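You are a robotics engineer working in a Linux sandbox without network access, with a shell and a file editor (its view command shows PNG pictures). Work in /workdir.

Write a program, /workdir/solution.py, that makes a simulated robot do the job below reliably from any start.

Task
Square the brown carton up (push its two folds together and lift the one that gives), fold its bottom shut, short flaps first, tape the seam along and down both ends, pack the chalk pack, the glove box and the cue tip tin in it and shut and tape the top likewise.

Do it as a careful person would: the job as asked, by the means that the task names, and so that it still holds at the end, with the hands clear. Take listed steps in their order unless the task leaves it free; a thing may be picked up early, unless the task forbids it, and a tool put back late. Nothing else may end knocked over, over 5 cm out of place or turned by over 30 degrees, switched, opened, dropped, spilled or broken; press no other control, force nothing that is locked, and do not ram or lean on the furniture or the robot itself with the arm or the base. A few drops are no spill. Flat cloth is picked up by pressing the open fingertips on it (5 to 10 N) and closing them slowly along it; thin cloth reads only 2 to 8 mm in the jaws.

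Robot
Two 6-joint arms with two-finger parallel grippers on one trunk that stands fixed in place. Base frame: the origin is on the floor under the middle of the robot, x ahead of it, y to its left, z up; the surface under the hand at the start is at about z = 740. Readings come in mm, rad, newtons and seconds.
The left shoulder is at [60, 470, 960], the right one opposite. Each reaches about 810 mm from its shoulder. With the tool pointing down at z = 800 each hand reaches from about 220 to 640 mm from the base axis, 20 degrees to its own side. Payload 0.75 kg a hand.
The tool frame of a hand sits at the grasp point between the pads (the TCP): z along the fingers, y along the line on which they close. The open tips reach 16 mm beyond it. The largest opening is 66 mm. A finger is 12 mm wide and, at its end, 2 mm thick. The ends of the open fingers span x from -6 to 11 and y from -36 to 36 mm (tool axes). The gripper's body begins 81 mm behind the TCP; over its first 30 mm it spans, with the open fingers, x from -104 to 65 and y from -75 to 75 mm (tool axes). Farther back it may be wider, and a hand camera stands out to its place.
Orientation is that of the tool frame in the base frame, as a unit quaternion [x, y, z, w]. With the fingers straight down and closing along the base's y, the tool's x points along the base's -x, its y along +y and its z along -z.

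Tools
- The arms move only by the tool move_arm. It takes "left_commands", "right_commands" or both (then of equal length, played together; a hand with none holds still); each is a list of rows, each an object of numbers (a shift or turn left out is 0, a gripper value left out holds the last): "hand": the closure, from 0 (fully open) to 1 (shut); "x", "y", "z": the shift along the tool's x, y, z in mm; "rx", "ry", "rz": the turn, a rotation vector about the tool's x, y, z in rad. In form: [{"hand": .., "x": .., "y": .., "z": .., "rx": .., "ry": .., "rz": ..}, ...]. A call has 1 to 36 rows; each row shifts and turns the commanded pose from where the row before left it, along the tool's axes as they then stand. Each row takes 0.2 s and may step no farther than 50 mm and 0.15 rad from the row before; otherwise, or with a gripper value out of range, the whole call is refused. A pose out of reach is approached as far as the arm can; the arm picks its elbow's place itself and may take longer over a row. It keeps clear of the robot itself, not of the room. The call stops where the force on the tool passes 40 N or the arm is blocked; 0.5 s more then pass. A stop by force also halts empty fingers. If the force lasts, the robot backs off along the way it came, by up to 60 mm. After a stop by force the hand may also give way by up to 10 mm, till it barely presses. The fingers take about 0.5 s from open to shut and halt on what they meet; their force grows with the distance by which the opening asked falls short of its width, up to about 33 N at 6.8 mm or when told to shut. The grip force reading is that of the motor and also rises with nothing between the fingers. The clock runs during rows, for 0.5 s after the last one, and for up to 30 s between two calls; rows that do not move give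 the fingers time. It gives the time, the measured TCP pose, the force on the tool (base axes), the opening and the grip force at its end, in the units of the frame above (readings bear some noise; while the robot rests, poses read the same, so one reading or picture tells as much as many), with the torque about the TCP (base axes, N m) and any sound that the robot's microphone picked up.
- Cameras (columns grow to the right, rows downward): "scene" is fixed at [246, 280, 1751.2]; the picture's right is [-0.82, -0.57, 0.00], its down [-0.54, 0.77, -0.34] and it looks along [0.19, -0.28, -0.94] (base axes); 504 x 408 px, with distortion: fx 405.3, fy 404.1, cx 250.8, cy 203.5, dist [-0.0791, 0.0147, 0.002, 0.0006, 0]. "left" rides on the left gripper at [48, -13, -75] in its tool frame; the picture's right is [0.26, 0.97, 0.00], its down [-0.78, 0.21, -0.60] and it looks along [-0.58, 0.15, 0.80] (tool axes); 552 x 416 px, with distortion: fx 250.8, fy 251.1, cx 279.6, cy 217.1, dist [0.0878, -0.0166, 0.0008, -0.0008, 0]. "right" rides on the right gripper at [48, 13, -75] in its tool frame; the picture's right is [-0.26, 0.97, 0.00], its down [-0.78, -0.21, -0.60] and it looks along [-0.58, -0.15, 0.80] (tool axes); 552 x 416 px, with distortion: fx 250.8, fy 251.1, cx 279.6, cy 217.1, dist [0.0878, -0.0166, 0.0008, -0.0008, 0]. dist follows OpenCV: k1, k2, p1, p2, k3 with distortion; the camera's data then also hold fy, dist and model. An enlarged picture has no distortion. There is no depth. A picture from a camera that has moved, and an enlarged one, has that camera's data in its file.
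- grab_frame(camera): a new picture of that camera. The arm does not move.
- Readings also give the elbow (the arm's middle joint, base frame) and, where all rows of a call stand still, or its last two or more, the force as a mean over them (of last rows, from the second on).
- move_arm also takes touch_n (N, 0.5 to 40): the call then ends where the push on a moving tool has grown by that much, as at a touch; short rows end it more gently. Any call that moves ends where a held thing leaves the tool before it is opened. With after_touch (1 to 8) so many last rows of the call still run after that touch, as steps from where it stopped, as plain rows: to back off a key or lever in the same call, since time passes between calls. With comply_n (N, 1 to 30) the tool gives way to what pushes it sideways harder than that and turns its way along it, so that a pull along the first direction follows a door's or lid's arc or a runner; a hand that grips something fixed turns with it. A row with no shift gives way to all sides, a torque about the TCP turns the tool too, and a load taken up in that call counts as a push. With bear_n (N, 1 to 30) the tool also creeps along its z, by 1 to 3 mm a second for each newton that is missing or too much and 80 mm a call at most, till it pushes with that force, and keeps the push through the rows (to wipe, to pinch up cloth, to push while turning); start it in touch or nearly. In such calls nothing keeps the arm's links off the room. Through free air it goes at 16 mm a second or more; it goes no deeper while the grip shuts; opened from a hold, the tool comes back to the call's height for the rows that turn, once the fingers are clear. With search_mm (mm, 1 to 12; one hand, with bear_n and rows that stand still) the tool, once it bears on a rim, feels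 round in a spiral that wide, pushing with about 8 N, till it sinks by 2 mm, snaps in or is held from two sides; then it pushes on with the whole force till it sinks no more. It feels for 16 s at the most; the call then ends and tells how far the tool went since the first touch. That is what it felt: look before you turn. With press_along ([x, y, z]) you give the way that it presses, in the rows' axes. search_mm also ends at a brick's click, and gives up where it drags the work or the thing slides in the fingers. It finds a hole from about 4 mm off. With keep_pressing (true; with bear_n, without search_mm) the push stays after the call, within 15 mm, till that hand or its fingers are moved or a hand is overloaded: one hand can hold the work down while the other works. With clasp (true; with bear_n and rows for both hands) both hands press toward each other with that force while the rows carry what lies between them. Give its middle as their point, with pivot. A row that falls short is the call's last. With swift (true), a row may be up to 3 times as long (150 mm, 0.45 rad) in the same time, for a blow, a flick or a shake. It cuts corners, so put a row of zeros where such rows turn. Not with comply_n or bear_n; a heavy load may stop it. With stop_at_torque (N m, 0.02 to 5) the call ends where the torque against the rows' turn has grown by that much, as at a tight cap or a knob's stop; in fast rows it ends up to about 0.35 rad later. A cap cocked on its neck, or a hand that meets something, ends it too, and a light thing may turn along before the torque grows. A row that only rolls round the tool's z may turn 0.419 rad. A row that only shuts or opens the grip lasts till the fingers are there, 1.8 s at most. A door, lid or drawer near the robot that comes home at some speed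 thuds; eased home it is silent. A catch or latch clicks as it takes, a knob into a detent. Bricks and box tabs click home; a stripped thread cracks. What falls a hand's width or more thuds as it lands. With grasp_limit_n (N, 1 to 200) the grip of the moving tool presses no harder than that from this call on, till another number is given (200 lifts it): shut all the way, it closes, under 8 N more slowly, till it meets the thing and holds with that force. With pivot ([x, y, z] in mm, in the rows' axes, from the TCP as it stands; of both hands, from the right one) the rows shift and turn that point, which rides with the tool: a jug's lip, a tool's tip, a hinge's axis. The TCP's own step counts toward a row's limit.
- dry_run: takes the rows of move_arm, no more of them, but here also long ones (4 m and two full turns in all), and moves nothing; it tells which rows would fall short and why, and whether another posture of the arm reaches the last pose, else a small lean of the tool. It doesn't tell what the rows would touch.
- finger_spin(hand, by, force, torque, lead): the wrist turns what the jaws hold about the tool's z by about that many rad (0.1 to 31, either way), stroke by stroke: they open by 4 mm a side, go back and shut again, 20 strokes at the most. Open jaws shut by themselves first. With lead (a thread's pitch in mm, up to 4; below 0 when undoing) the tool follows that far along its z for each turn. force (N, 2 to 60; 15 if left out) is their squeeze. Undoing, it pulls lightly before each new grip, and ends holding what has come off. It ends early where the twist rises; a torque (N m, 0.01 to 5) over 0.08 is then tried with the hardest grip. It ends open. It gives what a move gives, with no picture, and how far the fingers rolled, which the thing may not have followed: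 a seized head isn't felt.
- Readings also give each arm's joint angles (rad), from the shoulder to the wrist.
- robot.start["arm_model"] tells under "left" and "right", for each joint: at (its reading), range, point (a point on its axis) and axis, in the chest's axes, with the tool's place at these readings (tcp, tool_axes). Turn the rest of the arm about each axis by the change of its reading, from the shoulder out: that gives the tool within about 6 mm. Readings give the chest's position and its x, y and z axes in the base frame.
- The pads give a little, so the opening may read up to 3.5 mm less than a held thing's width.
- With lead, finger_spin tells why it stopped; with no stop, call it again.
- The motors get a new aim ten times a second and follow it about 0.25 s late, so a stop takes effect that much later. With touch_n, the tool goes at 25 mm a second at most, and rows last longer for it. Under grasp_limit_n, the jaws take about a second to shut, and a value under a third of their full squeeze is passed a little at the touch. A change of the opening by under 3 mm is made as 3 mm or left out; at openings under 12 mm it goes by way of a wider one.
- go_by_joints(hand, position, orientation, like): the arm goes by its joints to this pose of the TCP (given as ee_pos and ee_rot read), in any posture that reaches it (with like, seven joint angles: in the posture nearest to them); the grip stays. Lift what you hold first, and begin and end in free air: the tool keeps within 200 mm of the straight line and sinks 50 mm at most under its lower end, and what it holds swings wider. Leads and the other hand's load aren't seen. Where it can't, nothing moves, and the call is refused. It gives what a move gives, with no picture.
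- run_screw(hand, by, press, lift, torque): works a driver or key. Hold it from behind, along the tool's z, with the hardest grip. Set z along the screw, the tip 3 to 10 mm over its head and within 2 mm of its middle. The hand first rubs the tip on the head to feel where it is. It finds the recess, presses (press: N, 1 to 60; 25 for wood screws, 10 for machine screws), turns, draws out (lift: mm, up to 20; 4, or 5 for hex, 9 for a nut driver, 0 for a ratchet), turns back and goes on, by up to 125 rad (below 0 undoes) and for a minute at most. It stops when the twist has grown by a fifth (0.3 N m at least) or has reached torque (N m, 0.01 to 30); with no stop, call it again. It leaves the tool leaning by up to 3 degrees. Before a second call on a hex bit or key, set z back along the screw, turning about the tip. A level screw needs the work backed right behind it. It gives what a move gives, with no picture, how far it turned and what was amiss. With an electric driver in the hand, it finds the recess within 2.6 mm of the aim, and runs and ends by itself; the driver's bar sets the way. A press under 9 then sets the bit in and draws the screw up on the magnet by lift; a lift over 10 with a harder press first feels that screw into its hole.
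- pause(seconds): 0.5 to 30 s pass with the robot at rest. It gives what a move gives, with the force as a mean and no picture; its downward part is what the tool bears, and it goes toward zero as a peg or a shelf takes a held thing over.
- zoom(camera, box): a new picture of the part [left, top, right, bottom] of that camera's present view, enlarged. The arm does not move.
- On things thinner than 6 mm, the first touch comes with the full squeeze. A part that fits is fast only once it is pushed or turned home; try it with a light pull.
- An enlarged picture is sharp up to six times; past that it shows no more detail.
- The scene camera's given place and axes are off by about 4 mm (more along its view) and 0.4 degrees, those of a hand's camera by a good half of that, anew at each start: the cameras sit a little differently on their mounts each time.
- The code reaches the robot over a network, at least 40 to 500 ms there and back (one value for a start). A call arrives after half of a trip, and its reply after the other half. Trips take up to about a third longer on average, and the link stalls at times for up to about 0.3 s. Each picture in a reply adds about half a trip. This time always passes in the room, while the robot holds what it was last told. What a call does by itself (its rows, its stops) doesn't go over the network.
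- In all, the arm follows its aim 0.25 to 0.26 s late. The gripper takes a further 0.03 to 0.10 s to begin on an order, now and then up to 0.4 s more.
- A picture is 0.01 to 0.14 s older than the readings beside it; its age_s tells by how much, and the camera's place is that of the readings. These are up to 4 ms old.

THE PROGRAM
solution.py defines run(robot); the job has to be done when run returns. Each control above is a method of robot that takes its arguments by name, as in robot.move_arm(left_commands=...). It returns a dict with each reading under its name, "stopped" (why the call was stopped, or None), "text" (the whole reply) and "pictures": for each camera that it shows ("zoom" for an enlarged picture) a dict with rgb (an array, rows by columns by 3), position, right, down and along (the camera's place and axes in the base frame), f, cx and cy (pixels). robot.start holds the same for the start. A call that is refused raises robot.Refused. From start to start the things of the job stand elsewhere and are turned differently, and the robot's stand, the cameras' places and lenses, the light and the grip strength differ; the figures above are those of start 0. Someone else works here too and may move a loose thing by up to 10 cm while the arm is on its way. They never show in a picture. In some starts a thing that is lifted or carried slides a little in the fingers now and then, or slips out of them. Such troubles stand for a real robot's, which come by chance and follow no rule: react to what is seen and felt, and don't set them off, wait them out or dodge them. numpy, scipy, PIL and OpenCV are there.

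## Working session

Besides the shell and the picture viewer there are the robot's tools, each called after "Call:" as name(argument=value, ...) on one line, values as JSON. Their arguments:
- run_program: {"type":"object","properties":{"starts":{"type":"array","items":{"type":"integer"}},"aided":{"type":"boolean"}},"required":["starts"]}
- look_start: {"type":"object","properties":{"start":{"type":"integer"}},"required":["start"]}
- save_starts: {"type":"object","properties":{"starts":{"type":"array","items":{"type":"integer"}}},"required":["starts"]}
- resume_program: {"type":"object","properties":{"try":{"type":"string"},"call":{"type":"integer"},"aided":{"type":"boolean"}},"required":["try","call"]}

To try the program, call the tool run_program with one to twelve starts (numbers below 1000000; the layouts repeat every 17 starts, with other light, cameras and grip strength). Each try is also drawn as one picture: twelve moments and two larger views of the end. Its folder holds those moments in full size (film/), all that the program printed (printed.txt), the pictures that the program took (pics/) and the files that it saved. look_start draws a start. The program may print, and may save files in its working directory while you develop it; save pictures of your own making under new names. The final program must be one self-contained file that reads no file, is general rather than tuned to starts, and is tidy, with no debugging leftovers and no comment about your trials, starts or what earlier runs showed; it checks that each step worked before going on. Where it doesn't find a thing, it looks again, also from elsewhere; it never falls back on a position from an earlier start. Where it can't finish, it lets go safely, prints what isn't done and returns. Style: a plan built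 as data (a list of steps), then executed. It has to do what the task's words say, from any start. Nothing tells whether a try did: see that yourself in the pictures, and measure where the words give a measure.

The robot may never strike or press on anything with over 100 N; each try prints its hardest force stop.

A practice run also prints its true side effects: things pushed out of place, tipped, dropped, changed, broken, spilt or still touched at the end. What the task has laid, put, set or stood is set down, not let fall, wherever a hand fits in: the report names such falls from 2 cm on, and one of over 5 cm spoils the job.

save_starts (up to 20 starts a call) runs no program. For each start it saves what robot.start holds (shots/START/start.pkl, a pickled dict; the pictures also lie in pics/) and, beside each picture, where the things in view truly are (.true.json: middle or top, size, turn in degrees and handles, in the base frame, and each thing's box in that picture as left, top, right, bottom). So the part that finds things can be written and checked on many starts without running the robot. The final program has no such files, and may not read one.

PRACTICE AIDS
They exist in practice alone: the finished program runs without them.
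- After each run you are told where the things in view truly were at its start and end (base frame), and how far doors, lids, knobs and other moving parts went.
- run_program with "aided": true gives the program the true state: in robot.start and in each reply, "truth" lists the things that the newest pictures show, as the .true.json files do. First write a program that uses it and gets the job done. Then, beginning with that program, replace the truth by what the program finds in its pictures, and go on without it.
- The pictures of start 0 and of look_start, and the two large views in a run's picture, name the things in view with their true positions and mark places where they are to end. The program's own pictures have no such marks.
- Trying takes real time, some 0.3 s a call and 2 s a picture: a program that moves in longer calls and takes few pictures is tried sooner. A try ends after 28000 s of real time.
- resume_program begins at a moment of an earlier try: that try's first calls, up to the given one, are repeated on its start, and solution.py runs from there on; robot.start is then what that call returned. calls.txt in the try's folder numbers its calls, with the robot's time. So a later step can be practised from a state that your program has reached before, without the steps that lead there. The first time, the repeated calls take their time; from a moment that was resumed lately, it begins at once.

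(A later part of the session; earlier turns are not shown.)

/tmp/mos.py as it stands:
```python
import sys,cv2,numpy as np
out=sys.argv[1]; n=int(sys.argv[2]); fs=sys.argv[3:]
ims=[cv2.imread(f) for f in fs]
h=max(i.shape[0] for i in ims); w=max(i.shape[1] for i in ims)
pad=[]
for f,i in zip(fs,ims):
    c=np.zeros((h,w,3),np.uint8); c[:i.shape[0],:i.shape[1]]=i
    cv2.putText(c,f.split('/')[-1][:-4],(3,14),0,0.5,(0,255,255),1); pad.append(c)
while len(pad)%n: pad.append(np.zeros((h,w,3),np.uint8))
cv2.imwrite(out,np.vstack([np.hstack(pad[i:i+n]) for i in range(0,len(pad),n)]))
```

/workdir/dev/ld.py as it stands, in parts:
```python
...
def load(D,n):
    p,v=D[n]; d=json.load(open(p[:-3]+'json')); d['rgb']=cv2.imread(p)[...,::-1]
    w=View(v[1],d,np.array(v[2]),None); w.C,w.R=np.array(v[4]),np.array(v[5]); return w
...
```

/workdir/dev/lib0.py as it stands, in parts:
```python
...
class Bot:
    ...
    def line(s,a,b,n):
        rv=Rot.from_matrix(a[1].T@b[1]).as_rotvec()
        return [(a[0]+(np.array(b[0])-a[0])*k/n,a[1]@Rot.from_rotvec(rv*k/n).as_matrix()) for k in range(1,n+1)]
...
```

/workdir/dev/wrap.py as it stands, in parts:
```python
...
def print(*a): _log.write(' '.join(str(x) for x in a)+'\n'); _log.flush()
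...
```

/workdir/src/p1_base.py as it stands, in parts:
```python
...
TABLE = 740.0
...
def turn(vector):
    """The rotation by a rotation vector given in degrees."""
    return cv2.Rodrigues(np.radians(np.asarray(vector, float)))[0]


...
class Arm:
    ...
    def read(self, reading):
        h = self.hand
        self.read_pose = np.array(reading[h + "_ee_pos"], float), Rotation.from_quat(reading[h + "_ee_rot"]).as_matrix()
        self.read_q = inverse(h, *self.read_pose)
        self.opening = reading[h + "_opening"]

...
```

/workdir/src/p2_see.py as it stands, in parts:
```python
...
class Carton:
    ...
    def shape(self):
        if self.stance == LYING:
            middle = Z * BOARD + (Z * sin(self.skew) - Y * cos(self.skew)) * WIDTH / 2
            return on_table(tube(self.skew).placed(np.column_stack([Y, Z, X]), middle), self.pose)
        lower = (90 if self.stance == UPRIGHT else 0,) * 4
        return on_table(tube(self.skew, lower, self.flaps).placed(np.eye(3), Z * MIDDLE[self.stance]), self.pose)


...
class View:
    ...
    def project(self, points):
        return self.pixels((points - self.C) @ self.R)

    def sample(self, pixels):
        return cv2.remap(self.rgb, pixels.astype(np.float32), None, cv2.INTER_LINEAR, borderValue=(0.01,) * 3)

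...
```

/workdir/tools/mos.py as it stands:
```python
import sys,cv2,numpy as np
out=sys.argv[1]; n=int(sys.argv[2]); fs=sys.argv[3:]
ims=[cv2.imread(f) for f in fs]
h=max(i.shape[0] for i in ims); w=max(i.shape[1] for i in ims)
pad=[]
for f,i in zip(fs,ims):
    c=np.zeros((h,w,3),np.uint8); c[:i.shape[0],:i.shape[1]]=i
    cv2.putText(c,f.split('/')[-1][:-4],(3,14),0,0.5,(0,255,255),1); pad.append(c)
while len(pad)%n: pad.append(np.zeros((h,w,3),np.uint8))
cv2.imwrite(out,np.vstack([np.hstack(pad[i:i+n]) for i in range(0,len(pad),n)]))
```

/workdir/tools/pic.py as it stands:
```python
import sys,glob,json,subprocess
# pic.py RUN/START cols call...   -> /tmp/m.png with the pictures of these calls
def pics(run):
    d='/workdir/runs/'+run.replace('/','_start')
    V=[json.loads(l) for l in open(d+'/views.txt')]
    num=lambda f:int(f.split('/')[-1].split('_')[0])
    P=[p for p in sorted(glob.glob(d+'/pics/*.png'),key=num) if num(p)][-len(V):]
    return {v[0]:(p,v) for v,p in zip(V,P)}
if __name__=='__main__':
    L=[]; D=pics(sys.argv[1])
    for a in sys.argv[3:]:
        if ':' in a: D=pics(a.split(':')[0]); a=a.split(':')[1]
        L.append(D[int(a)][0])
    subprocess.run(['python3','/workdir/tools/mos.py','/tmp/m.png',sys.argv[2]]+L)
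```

```bash
cd /workdir; cat src/p1_base.py; cat src/p8_pack.py; cat tools/b.sh tools/l.sh tools/ed.py dev/t40.py dev/ld.py
```

```text
"""Square up a flat carton, fold and tape its bottom, pack three things, fold and tape its top.

Lengths are in mm, forces in N, joint angles in rad and all other angles in degrees.
"""
from collections import namedtuple
from dataclasses import dataclass, field, replace
from functools import lru_cache

import cv2
import numpy as np
from scipy.spatial.transform import Rotation

X, Y, Z = np.eye(3)
ZERO = np.zeros(3)
SIDE = {"left": 1, "right": -1}
TABLE = 740.0


class Setback(Exception):
    """A step did not go as it should."""


# ---------------------------------------------------------------- geometry

def cos(degrees):
    return np.cos(np.radians(degrees))


def sin(degrees):
    return np.sin(np.radians(degrees))


def norm(v):
    return float(np.linalg.norm(v))


def unit(v):
    return np.asarray(v, float) / norm(v)


def cross(a, b):
    return np.array([a[1] * b[2] - a[2] * b[1], a[2] * b[0] - a[0] * b[2], a[0] * b[1] - a[1] * b[0]])


def heading(degrees):
    return np.array([cos(degrees), sin(degrees), 0.0])


def wrap(degrees, period=360):
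    return (degrees + period / 2) % period - period / 2


def turn(vector):
    """The rotation by a rotation vector given in degrees."""
    return cv2.Rodrigues(np.radians(np.asarray(vector, float)))[0]


def angle_between(A, B):
    return np.degrees(np.arccos(np.clip((np.trace(A.T @ B) - 1) / 2, -1, 1)))


def frame(z, x):
    """The axes with the given z whose x is as near to the given one as can be."""
    z = unit(z)
    y = unit(cross(z, x))
    return np.column_stack([cross(y, z), y, z])


def leaning(towards, degrees):
    """The direction of fingers that point down and lean their tips that far towards a side."""
    return towards * sin(degrees) - Z * cos(degrees)


# ---------------------------------------------------------------- kinematics

UPPER_ARM, FOREARM, HAND = np.array([59.55, 0.0, 300.0]), 300.0, 199.7
JOINT_LOW = np.radians([-175, -104, 22, -175, 6, -175])
JOINT_HIGH = np.radians([175, 70, 178, 175, 126, 175])
JOINT_STIFFNESS = np.array([80.0, 450, 350, 60, 90, 15])
JOINT_FRICTION = np.array([0.004, 0.0095, 0.009, 0.004, 0.004, 0.007])
JOINT_SAG = np.array([0, 0.002, 0.002, 0, 0, 0])


def shoulder(hand):
    return np.array([60.0, 470.0 * SIDE[hand], 960.0])


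def about_y(a):
    c, s = np.cos(a), np.sin(a)
    return np.array([[c, 0, s], [0, 1, 0], [-s, 0, c]])


def about_z(a):
    c, s = np.cos(a), np.sin(a)
    return np.array([[c, -s, 0], [s, c, 0], [0, 0, 1]])


def chain(hand, q):
    """The tool's place and axes, and a point on each joint's axis with that axis."""
    waist = about_z(q[0])
    forearm = waist @ about_y(q[1] + q[2])
    rolled = forearm @ about_z(q[3])
    R = rolled @ about_y(q[4]) @ about_z(q[5])
    base = shoulder(hand)
    elbow = base + waist @ about_y(q[1]) @ UPPER_ARM
    wrist = elbow + FOREARM * forearm[:, 2]
    axes = [Z, waist[:, 1], waist[:, 1], forearm[:, 2], rolled[:, 1], R[:, 2]]
    return wrist + HAND * R[:, 2], R, [base, base, elbow, wrist, wrist, wrist], axes


def forward(hand, q):
    return chain(hand, q)[:2]


def inverse(hand, p, R):
    """The joint angles for a tool pose; out of reach, the elbow leaves its range."""
    d = p - HAND * R[:, 2] - shoulder(hand)
    upper, crook = norm(UPPER_ARM), np.arctan2(UPPER_ARM[0], UPPER_ARM[2])
    bend = np.arccos(np.clip((d @ d - upper ** 2 - FOREARM ** 2) / (2 * upper * FOREARM), -1, 1))
    inner = np.arctan2(FOREARM * np.sin(bend), upper + FOREARM * np.cos(bend))
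    arm = [np.arctan2(d[1], d[0]), np.arctan2(norm(d[:2]), d[2]) - inner - crook, bend + crook]
    M = (about_z(arm[0]) @ about_y(arm[1] + arm[2])).T @ R
    return np.array(arm + [np.arctan2(M[1, 2], M[0, 2]), np.arccos(np.clip(M[2, 2], -1, 1)), np.arctan2(M[2, 1], -M[2, 0])])


def joint_margin(q):
    return np.degrees(min((q - JOINT_LOW).min(), (JOINT_HIGH - q).min()))


@dataclass
class Aim:
    """Where the tool's point `at` is to be, the tool's axes, its push there and its closure."""
    p: np.ndarray
    R: np.ndarray
    push: np.ndarray = field(default_factory=ZERO.copy)
    grip: float = None
    at: np.ndarray = field(default_factory=ZERO.copy)

    @property
    def tcp(self):
        return self.p - self.R @ self.at

    def but(self, shift=ZERO, **changes):
        return replace(self, p=self.p + shift, **changes)

    def towards(self, other, t):
        p = self.tcp + self.R @ other.at
        R = self.R @ Rotation.from_rotvec(Rotation.from_matrix(self.R.T @ other.R).as_rotvec() * t).as_matrix()
        return Aim(p + (other.p - p) * t, R, self.push + (other.push - self.push) * t, other.grip, other.at)

    def rows_to(self, other, step):
        span = max(norm(other.tcp - self.tcp) / step, angle_between(self.R, other.R) / 7,
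                   norm(other.push - self.push) / 3, 1)
        return int(np.ceil(span - 1e-6))


class Arm:
    """One arm: turns true tool poses and pushes into rows for its soft, slightly misread joints."""

    def __init__(self, hand, reading):
        self.hand = hand
        self.offset = np.zeros(6)
        self.lag = np.zeros(6)
        self.weight, self.weight_at = 0.0, ZERO
        self.carried = np.zeros((0, 3))
        self.read(reading)
        self.restart()

    def read(self, reading):
        h = self.hand
        self.read_pose = np.array(reading[h + "_ee_pos"], float), Rotation.from_quat(reading[h + "_ee_rot"]).as_matrix()
        self.read_q = inverse(h, *self.read_pose)
        self.opening = reading[h + "_opening"]

    def restart(self):
        """Go on from where the arm stands, as the robot does after a stop."""
        self.command = self.read_pose
        self.q = self.read_q + self.offset
        self.aim = Aim(*self.pose())

    def trim(self, offset):
        self.q = self.q + offset - self.offset
        self.aim = Aim(*forward(self.hand, self.q))
        self.offset = offset

    def pose(self):
        return forward(self.hand, self.read_q + self.offset)

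    def error(self):
        p, R = self.pose()
        return p + R @ self.aim.at - self.aim.p

    def margin(self, q):
        return joint_margin(q - self.offset)

    def joints_for(self, aim):
        return inverse(self.hand, aim.tcp, aim.R)

    def ease(self, aims):
        """How far, in degrees, a path keeps from the joints' limits and from jumps of the wrist."""
        q = self.joints_for(aims[0])
        worst = self.margin(q)
        for a, b in zip(aims, aims[1:]):
            n = a.rows_to(b, 40)
            for k in range(1, n + 1):
                if worst < 0:
                    return worst
                last, q = q, self.joints_for(a.towards(b, k / n))
                worst = min(worst, self.margin(q), 45 - np.degrees(np.abs(q - last).max()))
        return worst

    def row(self, aim):
        q = self.joints_for(aim)
        if self.margin(q) < -3 or np.abs(q - self.q).max() > 0.8:
            raise Setback(f"the {self.hand} arm cannot reach {np.round(aim.tcp)}")
        self.lag = np.clip(self.lag + (q - self.q) / 0.003, -1, 1)
        self.q, self.aim = q, aim
        p, R, points, axes = chain(self.hand, q)
        torque = np.array([axis @ (cross(aim.p - point, aim.push) + cross(p + R @ self.weight_at - point, Z * self.weight))
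                           for point, axis in zip(points, axes)]) / 1000
        p, R = forward(self.hand, q - self.offset - JOINT_SAG + JOINT_FRICTION * self.lag + torque / JOINT_STIFFNESS)
        p0, R0 = self.command
        shift, spin = R0.T @ (p - p0), Rotation.from_matrix(R0.T @ R).as_rotvec()
        shift *= 49.5 / max(49.5, norm(shift))
        spin *= 0.149 / max(0.149, norm(spin))
        self.command = p0 + R0 @ shift, R0 @ Rotation.from_rotvec(spin).as_matrix()
        row = dict(zip(("x", "y", "z", "rx", "ry", "rz"), map(float, [*shift, *spin])))
        if aim.grip is not None:
            row["hand"] = float(aim.grip)
        return row


# ---------------------------------------------------------------- packing

def stowing(c, grasp, along, rise, roll=0):
    """The aim that holds a thing across the carton, that far along it and that high over its floor."""
    left = c.axes[1]
    return Aim(c.point(along, -36, grasp.aim.p[2] + FLOOR + rise + 25 * sin(roll)),
               turn(-left * roll) @ frame(leaning(-left, grasp.tilt), left))


def backstop(c, gap, push=0.0):
    """The shut right fingers at the near wall, which keep the carton from sliding."""
    ahead = c.axes[0]
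    return Aim(c.point(-LENGTH / 2 - BOARD - gap, -19, c.crease - 16), frame(leaning(ahead, 45), -ahead), ahead * push, 1,
               np.array([-6, 0, 16.0]))


def seen_inside(job, names):
    """Which of the things show on the carton's floor from above."""
    c, found = job.carton, set()
    for along, across in ((-15, 60), (-60, 30), (30, 60)):
        job.travel(left=gaze("left", c.point(along, across, c.crease + 190), c.point(0, 0, TABLE)))
        view = job.view("left")
        for name in names:
            kind = KINDS[name]
            spots = view.blobs(kind.colour, TABLE + FLOOR + kind.size[2], 0.25 * kind.size[1] ** 2)
            if any((np.abs(c.local(p)) < [LENGTH / 2 - 8, WIDTH / 2 - 8]).all() for p in spots):
                found.add(name)
        if found == set(names):
            break
    return found


def pack(job, name, entry, place, roll):
    """Lowers a thing in at one spot along the carton, slides it to its place, nudging others aside, and sets it down."""
    swing(job, PACKING_POSE, 25)
    job.carton = facing(job.carton, X)
    if name in job.offered and seen_inside(job, [name]):
        job.packed.append(name)
        return
    make_ready(job, [name])
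    grasp = pick_up(job, name, packing_grasp)
    if grasp is None:
        raise Setback(f"the {name} cannot be grasped where it lies")
    job.offered.add(name)
    c = job.approach_carton(lambda c: {"left": stowing(c, grasp, 0, 190)})
    if place < entry:
        job.travel(right=backed(backstop(c, 20), 50))
        job.move((20, 6), right=[backstop(c, 20), backstop(c, 1)])
    if not holds(job, "left", KINDS[name].size[1]):
        raise Setback(f"the {name} has slipped out of the hand")
    try:
        job.move((20, 10, 8), left=[stowing(c, grasp, 0, 65), stowing(c, grasp, entry, 40, roll), stowing(c, grasp, entry, 5, roll)])
        if job.arms["left"].error()[2] > 14:
            raise Setback(f"the {name} does not get down to the floor")
        if place < entry:
            job.move(5, left=stowing(c, grasp, place, 5).but(push=-c.axes[0] * 2), right=backstop(c, 1, 1.5))
        job.move(3, 1, left=stowing(c, grasp, place, -3, roll))
        release(job, "left", KINDS[name].size[1] + 8)
    finally:
        job.move((8, 12, 25), left=[stowing(c, grasp, place, 40, roll), stowing(c, grasp, 0, 70), stowing(c, grasp, 0, 190)])
    if place < entry:
        job.move(20, right=[backstop(c, 20), backed(backstop(c, 20), 50)])
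    missing = set(job.packed + [name]) - seen_inside(job, job.packed + [name])
    if missing:
        raise Setback("not to be seen in the carton: " + ", ".join(missing))
    job.packed.append(name)
#!/bin/bash
cd /workdir; tools/l.sh "^---|==|Setback|GAVE|EXC|STOP|SHORT|REJECT|ASTRAY|mount|SOUND.*(snap|thud)|trims|None" 150 | sed -E 's/^== ([0-9]+) [a-z].* t=([0-9]+) #([0-9]+)/[\1 #\3]/; s/SOUND heard [0-9.]+//; s/ trims [0-9]+ (res [0-9.]+).*/\1/' | tr '\n' ' ' | sed -E 's/(---|Setback|carton #|STOP|ASTRAY)/\n\1/g; s/ +/ /g'; echo
cd /workdir; tools/lg.sh "${1:-.}" ${2:-190} | sed -E 's/bB=9. fB=9. lB=(9.|89) rB=(9.|89)//; s/bW=9. lW=8. rW=8.//; s/np.float64//g; s/ +/ /g; s/spread_long_flaps/spread/'
def sub(f,a,b,n=1):
    f=f if '/' in f else __import__('glob').glob(f'/workdir/src/{f}*.py')[0]
    s=open(f).read(); assert s.count(a)>=1,(f,a); open(f,'w').write(s.replace(a,b) if n==0 else s.replace(a,b,n))
def cut(f,a,b,new):
    f=f if '/' in f else __import__('glob').glob(f'/workdir/src/{f}*.py')[0]
    s=open(f).read(); i=s.index(a); j=len(s) if b is None else s.index(b,i+1); open(f,'w').write(s[:i]+new+s[j:])
exec(''.join(open(f).read() for f in sorted(__import__('glob').glob('/workdir/src/p*.py'))))
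np.set_printoptions(precision=0,suppress=True,linewidth=200)
import itertools,pickle
class R0: start=pickle.load(open('/workdir/shots/0/start.pkl','rb'))
def mk(droop):
    j=Job(R0); axes=np.diag([1.,-1,-1]); j.mount=Mount(axes,PADS-axes@HANDLE).moved(droop); return j
WAY=DOWN_THE_FAR_END+STICKING_ON+UP_THE_FAR_END+OVER_THE_FAR_EDGE+ALONG_THE_SEAM+ROUND_THE_NEAR_EDGE+DOWN_THE_NEAR_END+CUTTING+CLEAR_OF_THE_END
def rng(hand,aims):
    q=np.degrees([inverse(hand,a.tcp,a.R) for a in aims]); return q.min(0),q.max(0),min(joint_margin(np.radians(x)) for x in q)
def lefts(c): return [straddle(c,85),straddle(c,0),straddle(c,50).but(c.axes[1]*90),steadier(c,70).but(c.axes[1]*70),steadier(c,15),steadier(c,0)]
def lf(c): return [long_flap_tips(c,a,60,o) for a,o in ((-35,50),(-5,50),(-35,0),(0,0),(50,0),(92,0))]
if __name__=='__main__':
  j=mk(80)
  for pose in ((423,-438,-12),(434,-463,5),(483,-450,1),(450,-455,19),(449,-411,-9),(548,-497,-10),(582,-480,0),(582,-470,12),(423,-470,0),(423,-411,20),(423,-510,-20),(582,-510,-20)):
    for S in (HOISTING,LAYING_DOWN):
      a=handle_path(j,np.array(pose,float),S); r=rng('right',a); print(pose,round(np.degrees(np.arctan2(a[0].R[1,0],a[0].R[0,0]))-pose[2]),round(j.arms['right'].ease(a),1),r[0][2],r[0][4],end=' | ')
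    print()
  for D in ((63,82),):
    J=[mk(d) for d in D]
    for st in (INVERTED,UPRIGHT):
      R=[]
      for pose in itertools.product((325,340,355,370,385),(-140,-125,-110,-95,-80),(-5,0,5,10,15)):
        if st==UPRIGHT and pose[0]<360: continue
        c=Carton(st,np.array(pose,float))
        r=rng('right',[a for j in J for a in roller_aims(j,c,WAY)]); l=rng('left',lefts(c)); f=min(rng(h,[x[h] for x in lf(c)])[2] for h in SIDE)
        R.append((min(r[2],l[2],f),pose,round(r[2]),round(l[2]),round(f),r[0],r[1],l[0][2]))
      for x in sorted(R,key=lambda x:-x[0])[:7]: print(D,st,*x[1:])
exec(open('/workdir/dev/t40.py').read().split("if __name__")[0])
import sys,json,re,glob
sys.path.insert(0,'/workdir/tools'); from pic import pics
np.set_printoptions(precision=1)
def load(D,n):
    p,v=D[n]; d=json.load(open(p[:-3]+'json')); d['rgb']=cv2.imread(p)[...,::-1]
    w=View(v[1],d,np.array(v[2]),None); w.C,w.R=np.array(v[4]),np.array(v[5]); return w
def looks(run,name):
    D=pics(run)
    for l in open('/workdir/runs/'+run.replace('/','_start')+'/log.txt'):
        m=re.match(r'\s*%s #(\d+) (None|\[[^\]]*\]).*err (None \[[^\]]*\]|None|\[[^\]]*\])'%name,l)
        if m:
            n=int(m[1]); f=lambda s:np.array(s.strip('[]').replace(',',' ').split(),float)
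            x=None if m[2]=='None' else f(m[2]); t=x-f(m[3]) if x is not None and m[3][0]=='[' else f(m[3][5:]) if len(m[3])>5 else None
            yield n,[load(D,k) for k in (n-1,n) if k in D],x,t
```

```bash
cd /workdir; ls shots | head -50; ls runs | tail -30; cat > dev/t50.py <<'E'
exec(open('/workdir/dev/t40.py').read().split("if __name__")[0])
import json,glob
for s in range(20):
    fs=glob.glob(f'/workdir/shots/{s}/**/*scene*.true.json',recursive=True)
    if not fs: continue
    d=json.load(open(fs[0])); d=d if isinstance(d,list) else d.get('things',d)
    T={t['name']:t for t in d}
    g=T.get('red tape gun'); c=T.get('brown carton')
    print(s,g and (np.round(g['centre']),round(g['yaw'])),c and (np.round(c['centre']),round(c['yaw'])))
E
python3 dev/t50.py
```

```text
0
1
10
11
12
13
14
15
16
2
3
4
5
6
7
8
9
069_start14
070_start0
070_start1
070_start2
071_start0
072_start1
073_start1
074_start12
074_start15
074_start3
074_start6
075_start12
076_start3
077_start3
078_start0
078_start15
078_start16
078_start2
078_start7
078_start8
079_start10
079_start11
079_start13
079_start14
079_start19
079_start4
079_start5
079_start9
080_start19
081_start19
0 None (array([453., -30., 742.]), -91)
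1 (array([ 423., -438.,  769.]), -12) (array([384., -36., 742.]), -93)
2 None (array([438., -87., 742.]), -85)
3 (array([ 434., -463.,  769.]), 5) (array([405., -55., 742.]), -90)
4 (array([ 483., -450.,  769.]), 1) (array([424., -56., 742.]), -114)
5 None (array([424., -86., 742.]), -88)
6 None (array([455., -55., 742.]), -90)
7 None (array([344.,  -6., 742.]), -88)
8 None None
9 None (array([419., -29., 742.]), -76)
10 (array([ 450., -455.,  769.]), 19) None
11 (array([ 449., -411.,  769.]), -9) (array([427., -50., 742.]), -80)
12 None None
13 None (array([455., -55., 742.]), -90)
14 None (array([351., -79., 742.]), -67)
15 (array([ 484., -463.,  769.]), 5) (array([455., -55., 742.]), -90)
16 None (array([413., -84., 742.]), -66)
```

```bash
cd /workdir; for s in 9 11 13; do echo "--- $s"; grep -E "tape gun|carton #|Setback|STOP|==" runs/079_start$s/log.txt | cut -c1-200 | head -40; done; ls runs/079_start9; ls runs/079_start9/film | head -20
```

```text
--- 9
== 0 learn how the arms and cameras are misread t=0 #0
  carton #4 [412.7 -16.3  13.9   2.    0.    0.    0.    0. ] n394 s1.00 d2.6  err [-6.3 12.7 -0.1] 
  carton #81 [412.8 -16.6  14.    2.    0.    0.    0.    0. ] n397 s1.00 d2.6  err [-6.2 12.4 -0. ]  bW=178 lW=2
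== 1 clear the work area t=124 #81
== 2 square the carton up t=152 #103
  carton #107 [415.5 -27.8  14.1   2.    0.    0.    0.    0. ] n497 s1.00 d0.7  err [-3.5  1.2  0.1]  bW=178 lW=2
  carton #111 [413.5 -27.   14.2   2.    0.    0.    0.    0. ] n220 s0.99 d1.1  err [-5.5  2.   0.2]  bW=178 lW=2 rW=2
  carton #121 [414.2 -44.6  16.2   2.    0.    0.    0.    0. ] n220 s1.00 d1.0  err [-4.8  1.4  0.2]  bW=178 lW=2 rW=2
  carton #125 [416.1 -45.1  16.1   2.    0.    0.    0.    0. ] n428 s1.00 d0.8  err [-2.9  0.9  0.1]  bW=178 lW=2 rW=2
Setback while trying to square the carton up: the carton has been moved
  carton #128 [416.1 -45.1  16.1   2.    0.    0.    0.    0. ] n429 s1.00 d0.7  err [-2.9  0.9  0.1]  bW=178 lW=2
  carton #132 [414.2 -44.   16.2   2.    0.    0.    0.    0. ] n210 s0.99 d1.1  err [-4.8  2.   0.2]  bW=178 lW=2 rW=2
  STOP 191.4 stopped in row 8 (right hand): the force on the tool passed its limit at 40 N (the readings are from after the stop); the commanded pose is now the measured one
Setback while trying to square the carton up: a move was stopped: stopped in row 8 (right hand): the force on the tool passed its limit at 40 N (the readings are from after the stop); the commanded po
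  carton #139 [416.2 -45.1  16.1   2.    0.    0.    0.    0. ] n423 s1.00 d0.7  err [-2.8  0.9  0.1]  bW=178 lW=2 rW=2
  carton #143 [414.3 -44.1  16.2   2.    0.    0.    0.    0. ] n207 s0.99 d1.1  err [-4.7  1.9  0.2]  bW=178 lW=2 rW=2
  STOP 208.9 stopped in row 8 (right hand): the force on the tool passed its limit at 40 N (the readings are from after the stop); the commanded pose is now the measured one
Setback while trying to square the carton up: a move was stopped: stopped in row 8 (right hand): the force on the tool passed its limit at 40 N (the readings are from after the stop); the commanded po
--- 11
== 0 learn how the arms and cameras are misread t=0 #0
  carton #4 [429.4 -47.3   9.4   2.    0.    0.    0.    0. ] n182 s0.97 d2.9  err [ 2.4  2.7 -0.6]  bW=178 rW=2
  carton #81 [429.3 -47.3   9.4   2.    0.    0.    0.    0. ] n176 s0.96 d2.9  err [ 2.3  2.7 -0.6]  bW=178 lW=2 rW=2
== 1 clear the work area t=122 #81
== 2 square the carton up t=172 #116
  carton #120 [435.  -49.4   9.4   2.    0.    0.    0.    0. ] n434 s1.00 d0.7  err [ 8.   0.6 -0.6]  bW=178 lW=2 rW=2
  carton #124 [432.5 -48.1   9.6   2.    0.    0.    0.    0. ] n129 s0.99 d1.1  err [ 5.5  1.9 -0.4]  bW=178 lW=2 rW=2
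  carton #134 [433.5 -76.7  12.1   2.    0.    0.    0.    0. ] n163 s0.98 d1.1  err [5.5 0.3 0.1]  bW=178 lW=2 rW=2
  carton #138 [435.7 -76.8  11.8   2.    0.    0.    0.    0. ] n376 s0.99 d0.7  err [ 7.7  0.2 -0.2]  bW=178 lW=2 rW=2
Setback while trying to square the carton up: the carton has been moved
  carton #142 [435.6 -76.9  11.8   2.    0.    0.    0.    0. ] n375 s0.99 d0.7  err [ 7.6  0.1 -0.2]  bW=178 lW=2 rW=2
  carton #146 [432.9 -75.5  11.9   2.    0.    0.    0.    0. ] n123 s0.98 d1.2  err [ 4.9  1.5 -0.1]  bW=178 lW=2 rW=2
  STOP 210.0 stopped in row 10 (right hand): the force on the tool passed its limit at 41 N (the readings are from after the stop); the commanded pose is now the measured one
Setback while trying to square the carton up: a move was stopped: stopped in row 10 (right hand): the force on the tool passed its limit at 41 N (the readings are from after the stop); the commanded p
  carton #153 [435.7 -76.7  11.8   2.    0.    0.    0.    0. ] n376 s0.99 d0.7  err [ 7.7  0.3 -0.2]  bW=178 lW=2 rW=2
  carton #157 [489.3 -61.3  14.8   2.    0.    0.    0.    0. ] n22 s0.61 d9.7 REJECT err [61.3 15.7  2.8]  bW=178 lW=2 rW=2
  carton #161 [435.8 -76.9  11.8   1.9   0.    0.    0.    0. ] n373 s0.99 d0.7  err [ 7.8  0.1 -0.2]  bW=178 lW=2 rW=2
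  STOP 234.3 stopped in row 10 (right hand): the force on the tool passed its limit at 40 N (the readings are from after the stop); the commanded pose is now the measured one
Setback while trying to square the carton up: a move was stopped: stopped in row 10 (right hand): the force on the tool passed its limit at 40 N (the readings are from after the stop); the commanded p
--- 13
== 0 learn how the arms and cameras are misread t=0 #0
  carton #4 [466.2 -52.4   0.1   2.    0.    0.    0.    0. ] n434 s1.00 d2.4  err [11.2  2.6  0.1]  bW=178
  carton #80 [466.2 -52.4   0.1   2.    0.    0.    0.    0. ] n434 s1.00 d2.4  err [11.2  2.6  0.1]  bW=178 lW=2
== 1 clear the work area t=140 #80
== 2 square the carton up t=173 #99
  carton #103 [456.3 -60.2  -0.7   2.    0.    0.    0.    0. ] n482 s1.00 d0.7  err [ 1.3 -5.2 -0.7]  bW=178 lW=2
  carton #107 [454.5 -58.4  -0.6   2.    0.    0.    0.    0. ] n239 s1.00 d1.2  err [-0.5 -3.4 -0.6]  bW=178 lW=2 rW=2
  carton #121 [451.1 -91.3  -0.   92.    0.    0.    0.    0. ] n336 s0.99 d1.1  err [ 0.1 -3.3 -1. ]  bW=88 lW=92 rW=92
== 3 stand it bottom up t=235 #121
  carton #124 [451.  -91.2  -0.   92.    0.    0.    0.    0. ] n332 s0.99 d1.1  err [-0.  -3.2 -1. ]  bW=88 lW=92 rW=92
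  carton #128 [449.8 -90.3   0.1  91.8   0.    0.    0.    0. ] n160 s0.99 d0.9  err [-1.2 -2.3 -0.9]  bW=88 lW=92 rW=92
  carton #135 [415.8 -29.2  89.6  90.9   0.5   0.5  -0.1  -0.4] n390 s0.99 d1.1  err [ 0.1 -3.2 -0.4]  bW=91 lW=89 rW=89
== 4 fold the bottom's short flaps t=260 #135
  carton #138 [416.  -30.   89.6  90.9   0.6   0.4  -0.   -0.2] n404 s0.99 d1.1  err [ 0.3 -4.  -0.4]  bW=91 lW=89 rW=89
  carton #142 [415.3 -29.4  89.5  90.8   0.    0.5   0.3  -0.4] n216 s1.00 d0.7  err [-0.5 -3.4 -0.5]  bW=91 lW=89 rW=89
  carton #149 [412.3 -30.   90.   91.3   1.5  87.   -1.   87.5] n387 s0.99 d1.3  err [ 0.6 -4.   0. ]  lB=90 rB=89 bW=91 lW=89 rW=89
== 5 fold the bottom's long flaps t=288 #149
  carton #152 [412.2 -30.3  90.   91.2   1.5  87.   -1.   84.9] n387 s0.99 d1.3  err [ 0.5 -4.3  0. ]  lB=90 rB=89 bW=91 lW=89 rW=89
  carton #156 [413.4 -30.3  90.   91.7   1.7  87.1  -1.9  84.4] n213 s0.96 d1.1  err [ 1.7 -4.3  0. ]  lB=90 rB=89 ft=2 bW=91 lW=89 rW=89
  carton #165 [ 341.9 -113.4  180.6   92.1    0.8   84.2   -2.4   89.9] n214 s0.96 d1.4  err [ 1.2 -2.1 -0.4]  fB=-1 lB=90 rB=89 ft=1 bW=93 lW=87 rW=87
  carton #169 [ 342.5 -113.7    0.8   92.1   -1.6   89.9    0.4   78.8] n107 s1.00 d1.2  err [ 1.8 -2.5 -0.2]  fB=-1 lB=90 rB=89 ft=1 bW=93 lW=87 rW=87
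  carton #176 [ 342.1 -113.4    0.4   92.3   51.4   88.    51.8   88. ] n170 s0.99 d1.4  err [ 1.5 -3.1 -0.6]  bB=53 fB=53 lB=90 rB=89 bW=92 lW=88 rW=88
== 6 tape the bottom t=348 #176
  carton #179 [ 342.4 -113.1    0.3   92.1   53.2   87.9   51.6   88. ] n168 s0.99 d1.4  err [ 1.7 -2.8 -0.7]  bB=53 fB=53 lB=90 rB=89 bW=92 lW=88 rW=88
  tape gun #182 [ 480.4 -466.4    5.5] n206 s0.82 d1.4 err [-3.6 -3.4  0.5] 
  tape gun #185 [ 479.3 -467.4    5.4] n165 s0.77 d0.9 err [-4.7 -4.4  0.4] 
  carton #196 [ 341.9 -112.3    0.4   92.1   52.    87.9   51.3   88. ] n130 s1.00 d0.8  err [ 1.2 -2.  -0.6]  bB=53 fB=53 lB=90 rB=89 bt=2 bW=92 lW=88 rW=88
== 7 put the tape gun back t=444 #209
  STOP 448.1 stopped in row 16 (right hand): the held thing left the tool; the commanded pose is now the measured one
Setback while trying to put the tape gun back: a move was stopped: stopped in row 16 (right hand): the held thing left the tool; the commanded pose is now the measured one
  tape gun #215 None n0 s0.00 d10.0 err None [426.0, -540.0, 767.0]
  tape gun #218 None n0 s0.00 d10.0 err None [426.0, -540.0, 767.0]
  tape gun #221 None n0 s0.00 d10.0 err None [426.0, -540.0, 767.0]
  tape gun #224 None n0 s0.00 d10.0 err None [426.0, -540.0, 767.0]
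  tape gun #227 None n23 s0.77 d5.9 err None [426.0, -540.0, 767.0]
Setback while trying to put the tape gun back: not to be seen: tape gun
== 8 check the bottom's tape t=468 #227
  carton #231 [ 341.7 -106.3    2.4   92.4   90.    90.    90.    90. ] n196 s0.94 d1.5  err [ 1.7 -2.  -0.6]  bB=90 fB=90 lB=90 rB=90 bW=92 lW=88 rW=88
== 9 stand it on its bottom t=483 #243
  carton #247 [ 341.9 -106.7    2.4   92.4   90.    90.    90.    90. ] n214 s0.94 d1.3  err [ 2.  -2.4 -0.6]  bB=90 fB=90 lB=90 rB=90 bW=92 lW=88 rW=88
calls.txt
film
film.png
log.txt
pics
printed.txt
solution.py
states.txt
views.txt
00_0s.png
01_10s.png
02_27s.png
03_37s.png
04_61s.png
05_80s.png
06_104s.png
07_123s.png
08_139s.png
09_159s.png
10_188s.png
11_215s.png
```

```bash
cd /workdir; grep -hE "^ *tape gun #" runs/07[4-9]_*/log.txt | head -0; for d in runs/07[489]_*; do echo -n "$d "; grep -E "^ *tape gun #" $d/log.txt | head -1 | cut -c1-60 | tr '\n' ' '; grep -E "^ *carton #" $d/log.txt | head -1 | cut -c1-60; done; python3 - <<'E'
import json,glob
f=glob.glob('/workdir/shots/9/**/*scene*.true.json',recursive=True)[0]
print(open(f).read()[:2500])
E
```

```text
runs/074_start12   tape gun #179 [ 452.8 -510.1   -3.4] n272 s0.84 d1.6 err [   carton #4 [ 481.7 -130.1  -11.4    2.     0.     0.     0.
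runs/074_start15   carton #4 [461.1 -53.9   0.1   2.    0.    0.    0.    0. 
runs/074_start3   tape gun #199 [ 438.6 -457.9    5.2] n235 s0.80 d1.7 err [   carton #4 [416.4 -59.4  -0.5   2.    0.    0.    0.    0. 
runs/074_start6   tape gun #192 [ 477.  -461.9    5. ] n265 s0.81 d1.7 err [   carton #4 [468.1 -60.4  -0.3   2.    0.    0.    0.    0. 
runs/078_start0   tape gun #201 [ 444.5 -497.3   14. ] n215 s0.82 d1.6 err [   carton #4 [459.4 -35.2  -1.3   2.    0.    0.    0.    0. 
runs/078_start15   tape gun #204 [ 488.6 -463.6    4.7] n238 s0.74 d1.6 err [   carton #4 [461.1 -53.9   0.1   2.    0.    0.    0.    0. 
runs/078_start16   tape gun #201 [ 536.8 -454.8  -11.5] n248 s0.91 d1.5 err [   carton #4 [414.  -69.   23.7   2.    0.    0.    0.    0. 
runs/078_start2   tape gun #184 [ 584.4 -486.1   26.9] n144 s0.80 d1.6 err [   carton #4 [446.4 -81.2   4.1   2.    0.    0.    0.    0. 
runs/078_start7   tape gun #202 [ 435.  -427.4    1.1] n105 s0.80 d1.6 err [   carton #4 [338.7   1.3   2.6   2.    0.    0.    0.    0. 
runs/078_start8   tape gun #300 [ 488.9 -461.7    5.4] n157 s0.73 d1.4 err [   carton #4 [453.7 -43.3  -0.6   2.    0.    0.    0.    0. 
runs/079_start10   carton #4 [335.9 -50.3  11.7   2.    0.    0.    0.    0. 
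runs/079_start11   carton #4 [429.4 -47.3   9.4   2.    0.    0.    0.    0. 
runs/079_start13   tape gun #182 [ 480.4 -466.4    5.5] n206 s0.82 d1.4 err [   carton #4 [466.2 -52.4   0.1   2.    0.    0.    0.    0. 
runs/079_start14   carton #4 [362.1 -72.2  22.5   2.    0.    0.    0.    0. 
runs/079_start19   carton #4 [441.6 -86.7   4.8   2.    0.    0.    0.    0. 
runs/079_start4   tape gun #201 [ 479.8 -451.     1.1] n347 s0.88 d1.4 err [   carton #4 [434.5 -56.3 -23.1   2.    0.    0.    0.    0. 
runs/079_start5   tape gun #203 [ 500.7 -471.9   26.3] n213 s0.84 d1.4 err [   carton #4 [429.  -84.2   2.2   2.    0.    0.    0.    0. 
runs/079_start9   carton #4 [412.7 -16.3  13.9   2.    0.    0.    0.    0. 
{"time_s": 0.0, "things": [{"name": "brown carton", "centre": [419.0, -29.0, 742.0], "size": [220.0, 101.0, 4.0], "yaw": -76.0, "tilt": 0, "foot_top_z": [740.0, 743.0]}, {"name": "chalk pack", "centre": [553.0, 288.0, 753.0], "size": [96.0, 49.0, 26.0], "yaw": -11.0, "tilt": 0, "foot_top_z": [740.0, 766.0], "box": [102, 243, 142, 288]}, {"name": "brown carton inside", "top": [376.0, -40.0, 818.0], "size": [208.0, 138.0], "yaw": -76.0}, {"name": "glove box", "centre": [359.0, 341.0, 756.0], "size": [80.0, 44.0, 32.0], "yaw": 113.0, "tilt": 0, "foot_top_z": [740.0, 772.0], "box": [149, 320, 179, 360]}, {"name": "cue tip tin", "centre": [397.0, 142.0, 752.0], "size": [51.0, 51.0, 24.0], "yaw": -5.0, "tilt": 0, "foot_top_z": [740.0, 764.0], "box": [199, 253, 221, 275]}, {"name": "brown carton left bottom flap", "centre": [328.0, -16.0, 748.0], "handles": [[305.0, -46.0, 749.0]], "moves": "turns", "axis": [0.25, -0.97, 0.03], "pivot": [365.0, -7.0, 748.0], "now": 0.0, "shut_open": [90.0, 0.0], "box": [247, 204, 301, 269]}, {"name": "brown carton front bottom flap",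 "centre": [333.0, -51.0, 742.0], "handles": [[295.0, -24.0, 742.0]], "moves": "turns", "axis": [-0.25, 0.97, 0.0], "pivot": [370.0, -42.0, 742.0], "now": 0.0, "shut_open": [90.0, 0.0], "box": [252, 204, 302, 270]}, {"name": "brown carton back bottom flap", "centre": [370.0, -196.0, 751.0], "handles": [[350.0, -238.0, 751.0]], "moves": "turns", "axis": [0.25, -0.97, 0.0], "pivot": [407.0, -187.0, 751.0], "now": 0.0, "shut_open": [90.0, 0.0], "box": [277, 134, 331, 211]}, {"name": "brown carton left wall", "centre": [410.0, 5.0, 748.0], "moves": "turns", "axis": [-0.97, -0.25, 0.0], "pivot": [429.0, -68.0, 749.0], "now": 2.0, "shut_open": [90.0, 0.0], "box": [213, 187, 275, 256]}, {"name": "brown carton back wall", "centre": [456.0, -174.0, 751.0], "moves": "turns", "axis": [-0.97, -0.25, 0.0], "pivot": [483.0, -281.0, 749.0], "now": 178.0, "shut_open": [90.0, 0.0], "box": [241, 117, 315, 204]}, {"name": "brown carton left top flap", "centre": [493.0, 26.0, 748.0], "handles": [[522.0, 33.0, 748.0]], "moves": "turns", "axis": [-0.25, 0.97, -0.03], "pivot": [456.0, 16.0, 748.0], "now": 0.0, "shut_open": [90.0, 0.0], "box": [187, 174, 241, 236]}, {"name": "brown carton front top flap", "centre": [505.0, -7.0, 742.0], "handles": [[534.0, 0.0, 742.0]], "moves": "turns", "axis": [0.25, -0.97, 0.0], "pivot": [468.0, -17.0, 742.0], "now": 0.0, "shut_open": [90.0, 0.0], "box": [187, 172, 241, 234]}, {"name": "b
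```

```bash
cd /workdir; python3 - <<'E'
import cv2,numpy as np
ims=[cv2.imread(f'runs/079_start{s}/film/{f}') for s,f in ((9,'09_159s.png'),(9,'11_215s.png'))]
import glob
g=sorted(glob.glob('runs/079_start11/film/*.png'))
ims+=[cv2.imread(g[8]),cv2.imread(g[-1])]
print([i.shape for i in ims])
h=min(i.shape[0] for i in ims)
cv2.imwrite('/tmp/m.png',np.vstack([np.hstack(ims[:2]),np.hstack(ims[2:])]))
E
```

```text
[(400, 640, 3), (400, 640, 3), (400, 640, 3), (400, 640, 3)]
```

View /tmp/m.png

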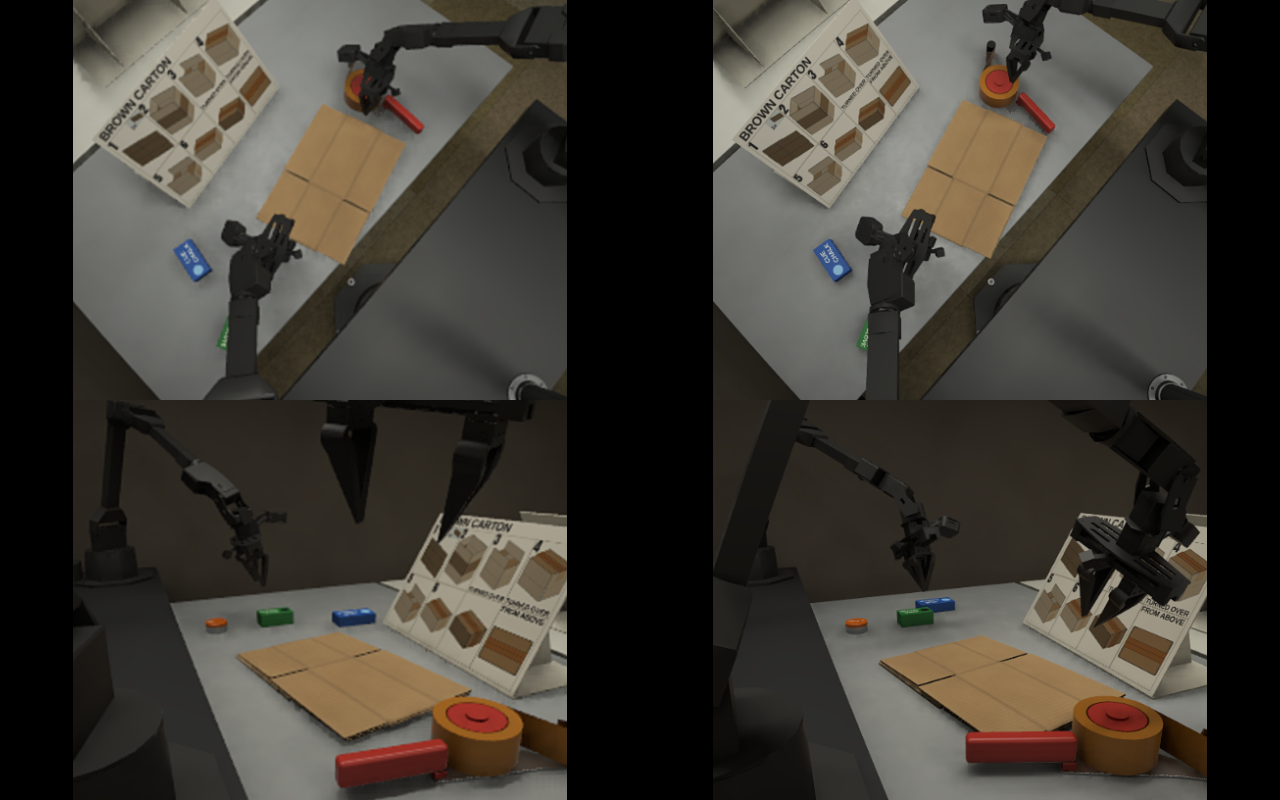

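```bash
cd /workdir; python3 tools/pic.py 079/13 3 214 215 221 224 226 227
```

```text
(no output)
```

View /tmp/m.png

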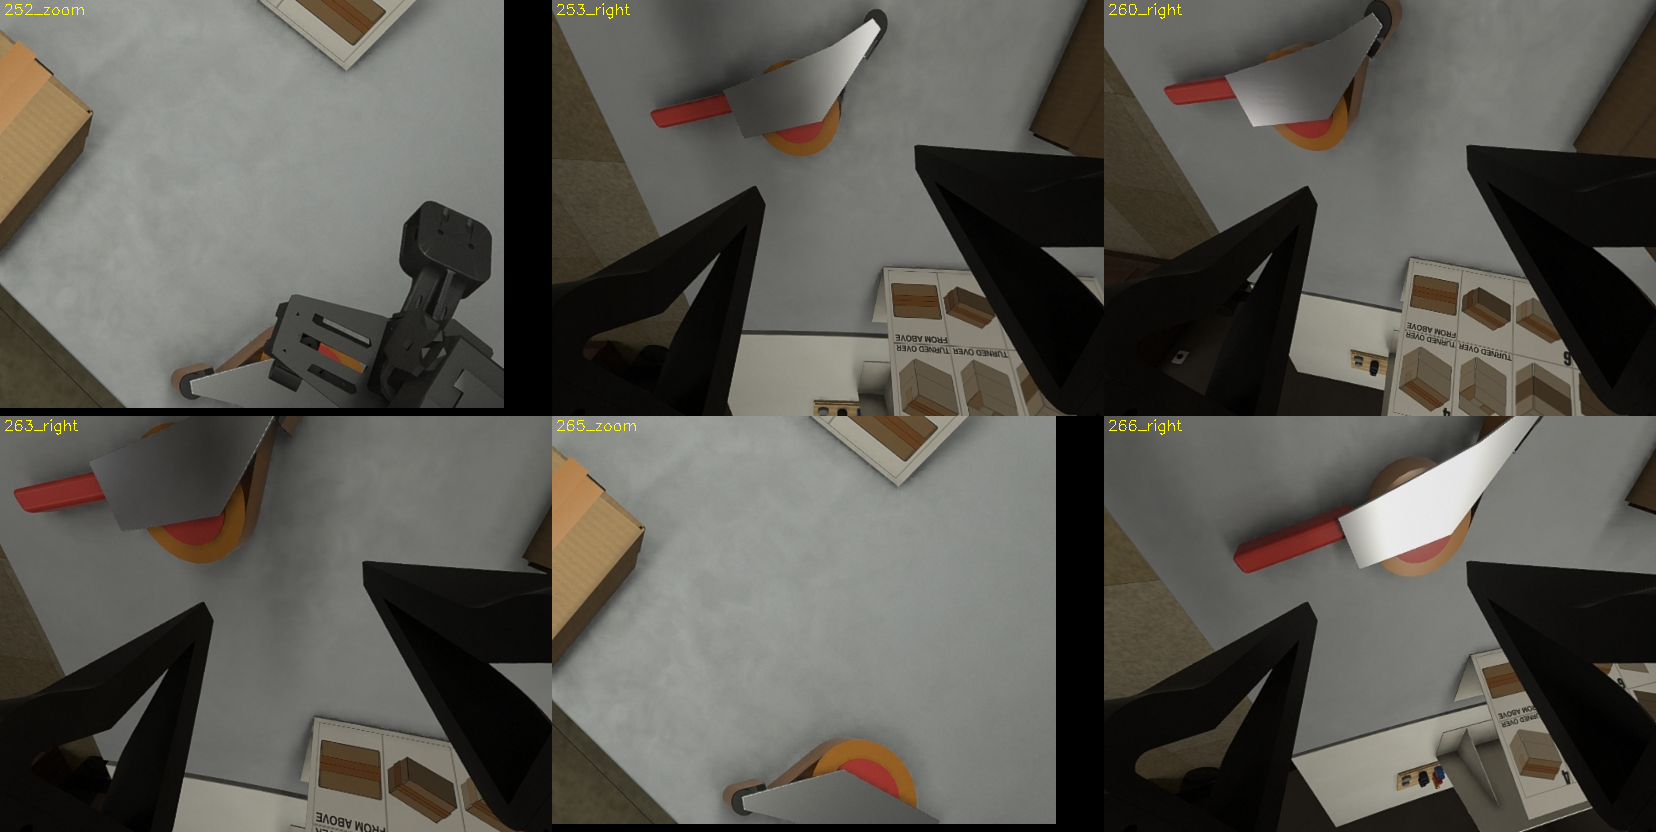

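```bash
cd /workdir; cat > dev/t51.py <<'E'
exec(open('/workdir/dev/ld.py').read())
D=pics('079/13')
pose=np.array([426,-540,106.])
out=[]
for n in (215,221,227):
    v=load(D,n)
    for z in (795,):
        gx,gy=np.meshgrid(np.arange(-180,180,0.5),np.arange(100,-100,-0.5))
        P=np.stack([gx,gy,np.full_like(gx,z-TABLE)],-1)@turn(Z*pose[2]).T+[pose[0],pose[1],TABLE]
        im=np.clip(v.sample(v.project(P))*130,0,255).astype(np.uint8)[...,::-1].copy()
        for x in range(-180,181,20): cv2.line(im,(2*(x+180),0),(2*(x+180),400),(255,0,0) if x%100 else (0,255,255),1)
        for y in range(-100,101,20): cv2.line(im,(0,2*(100-y)),(720,2*(100-y)),(255,0,0) if y else (0,255,255),1)
        out.append(im)
cv2.imwrite('/tmp/m.png',np.vstack(out))
E
python3 dev/t51.py; grep -n "tape gun" runs/079_start13/printed.txt | head
```

```text
(no output)
```

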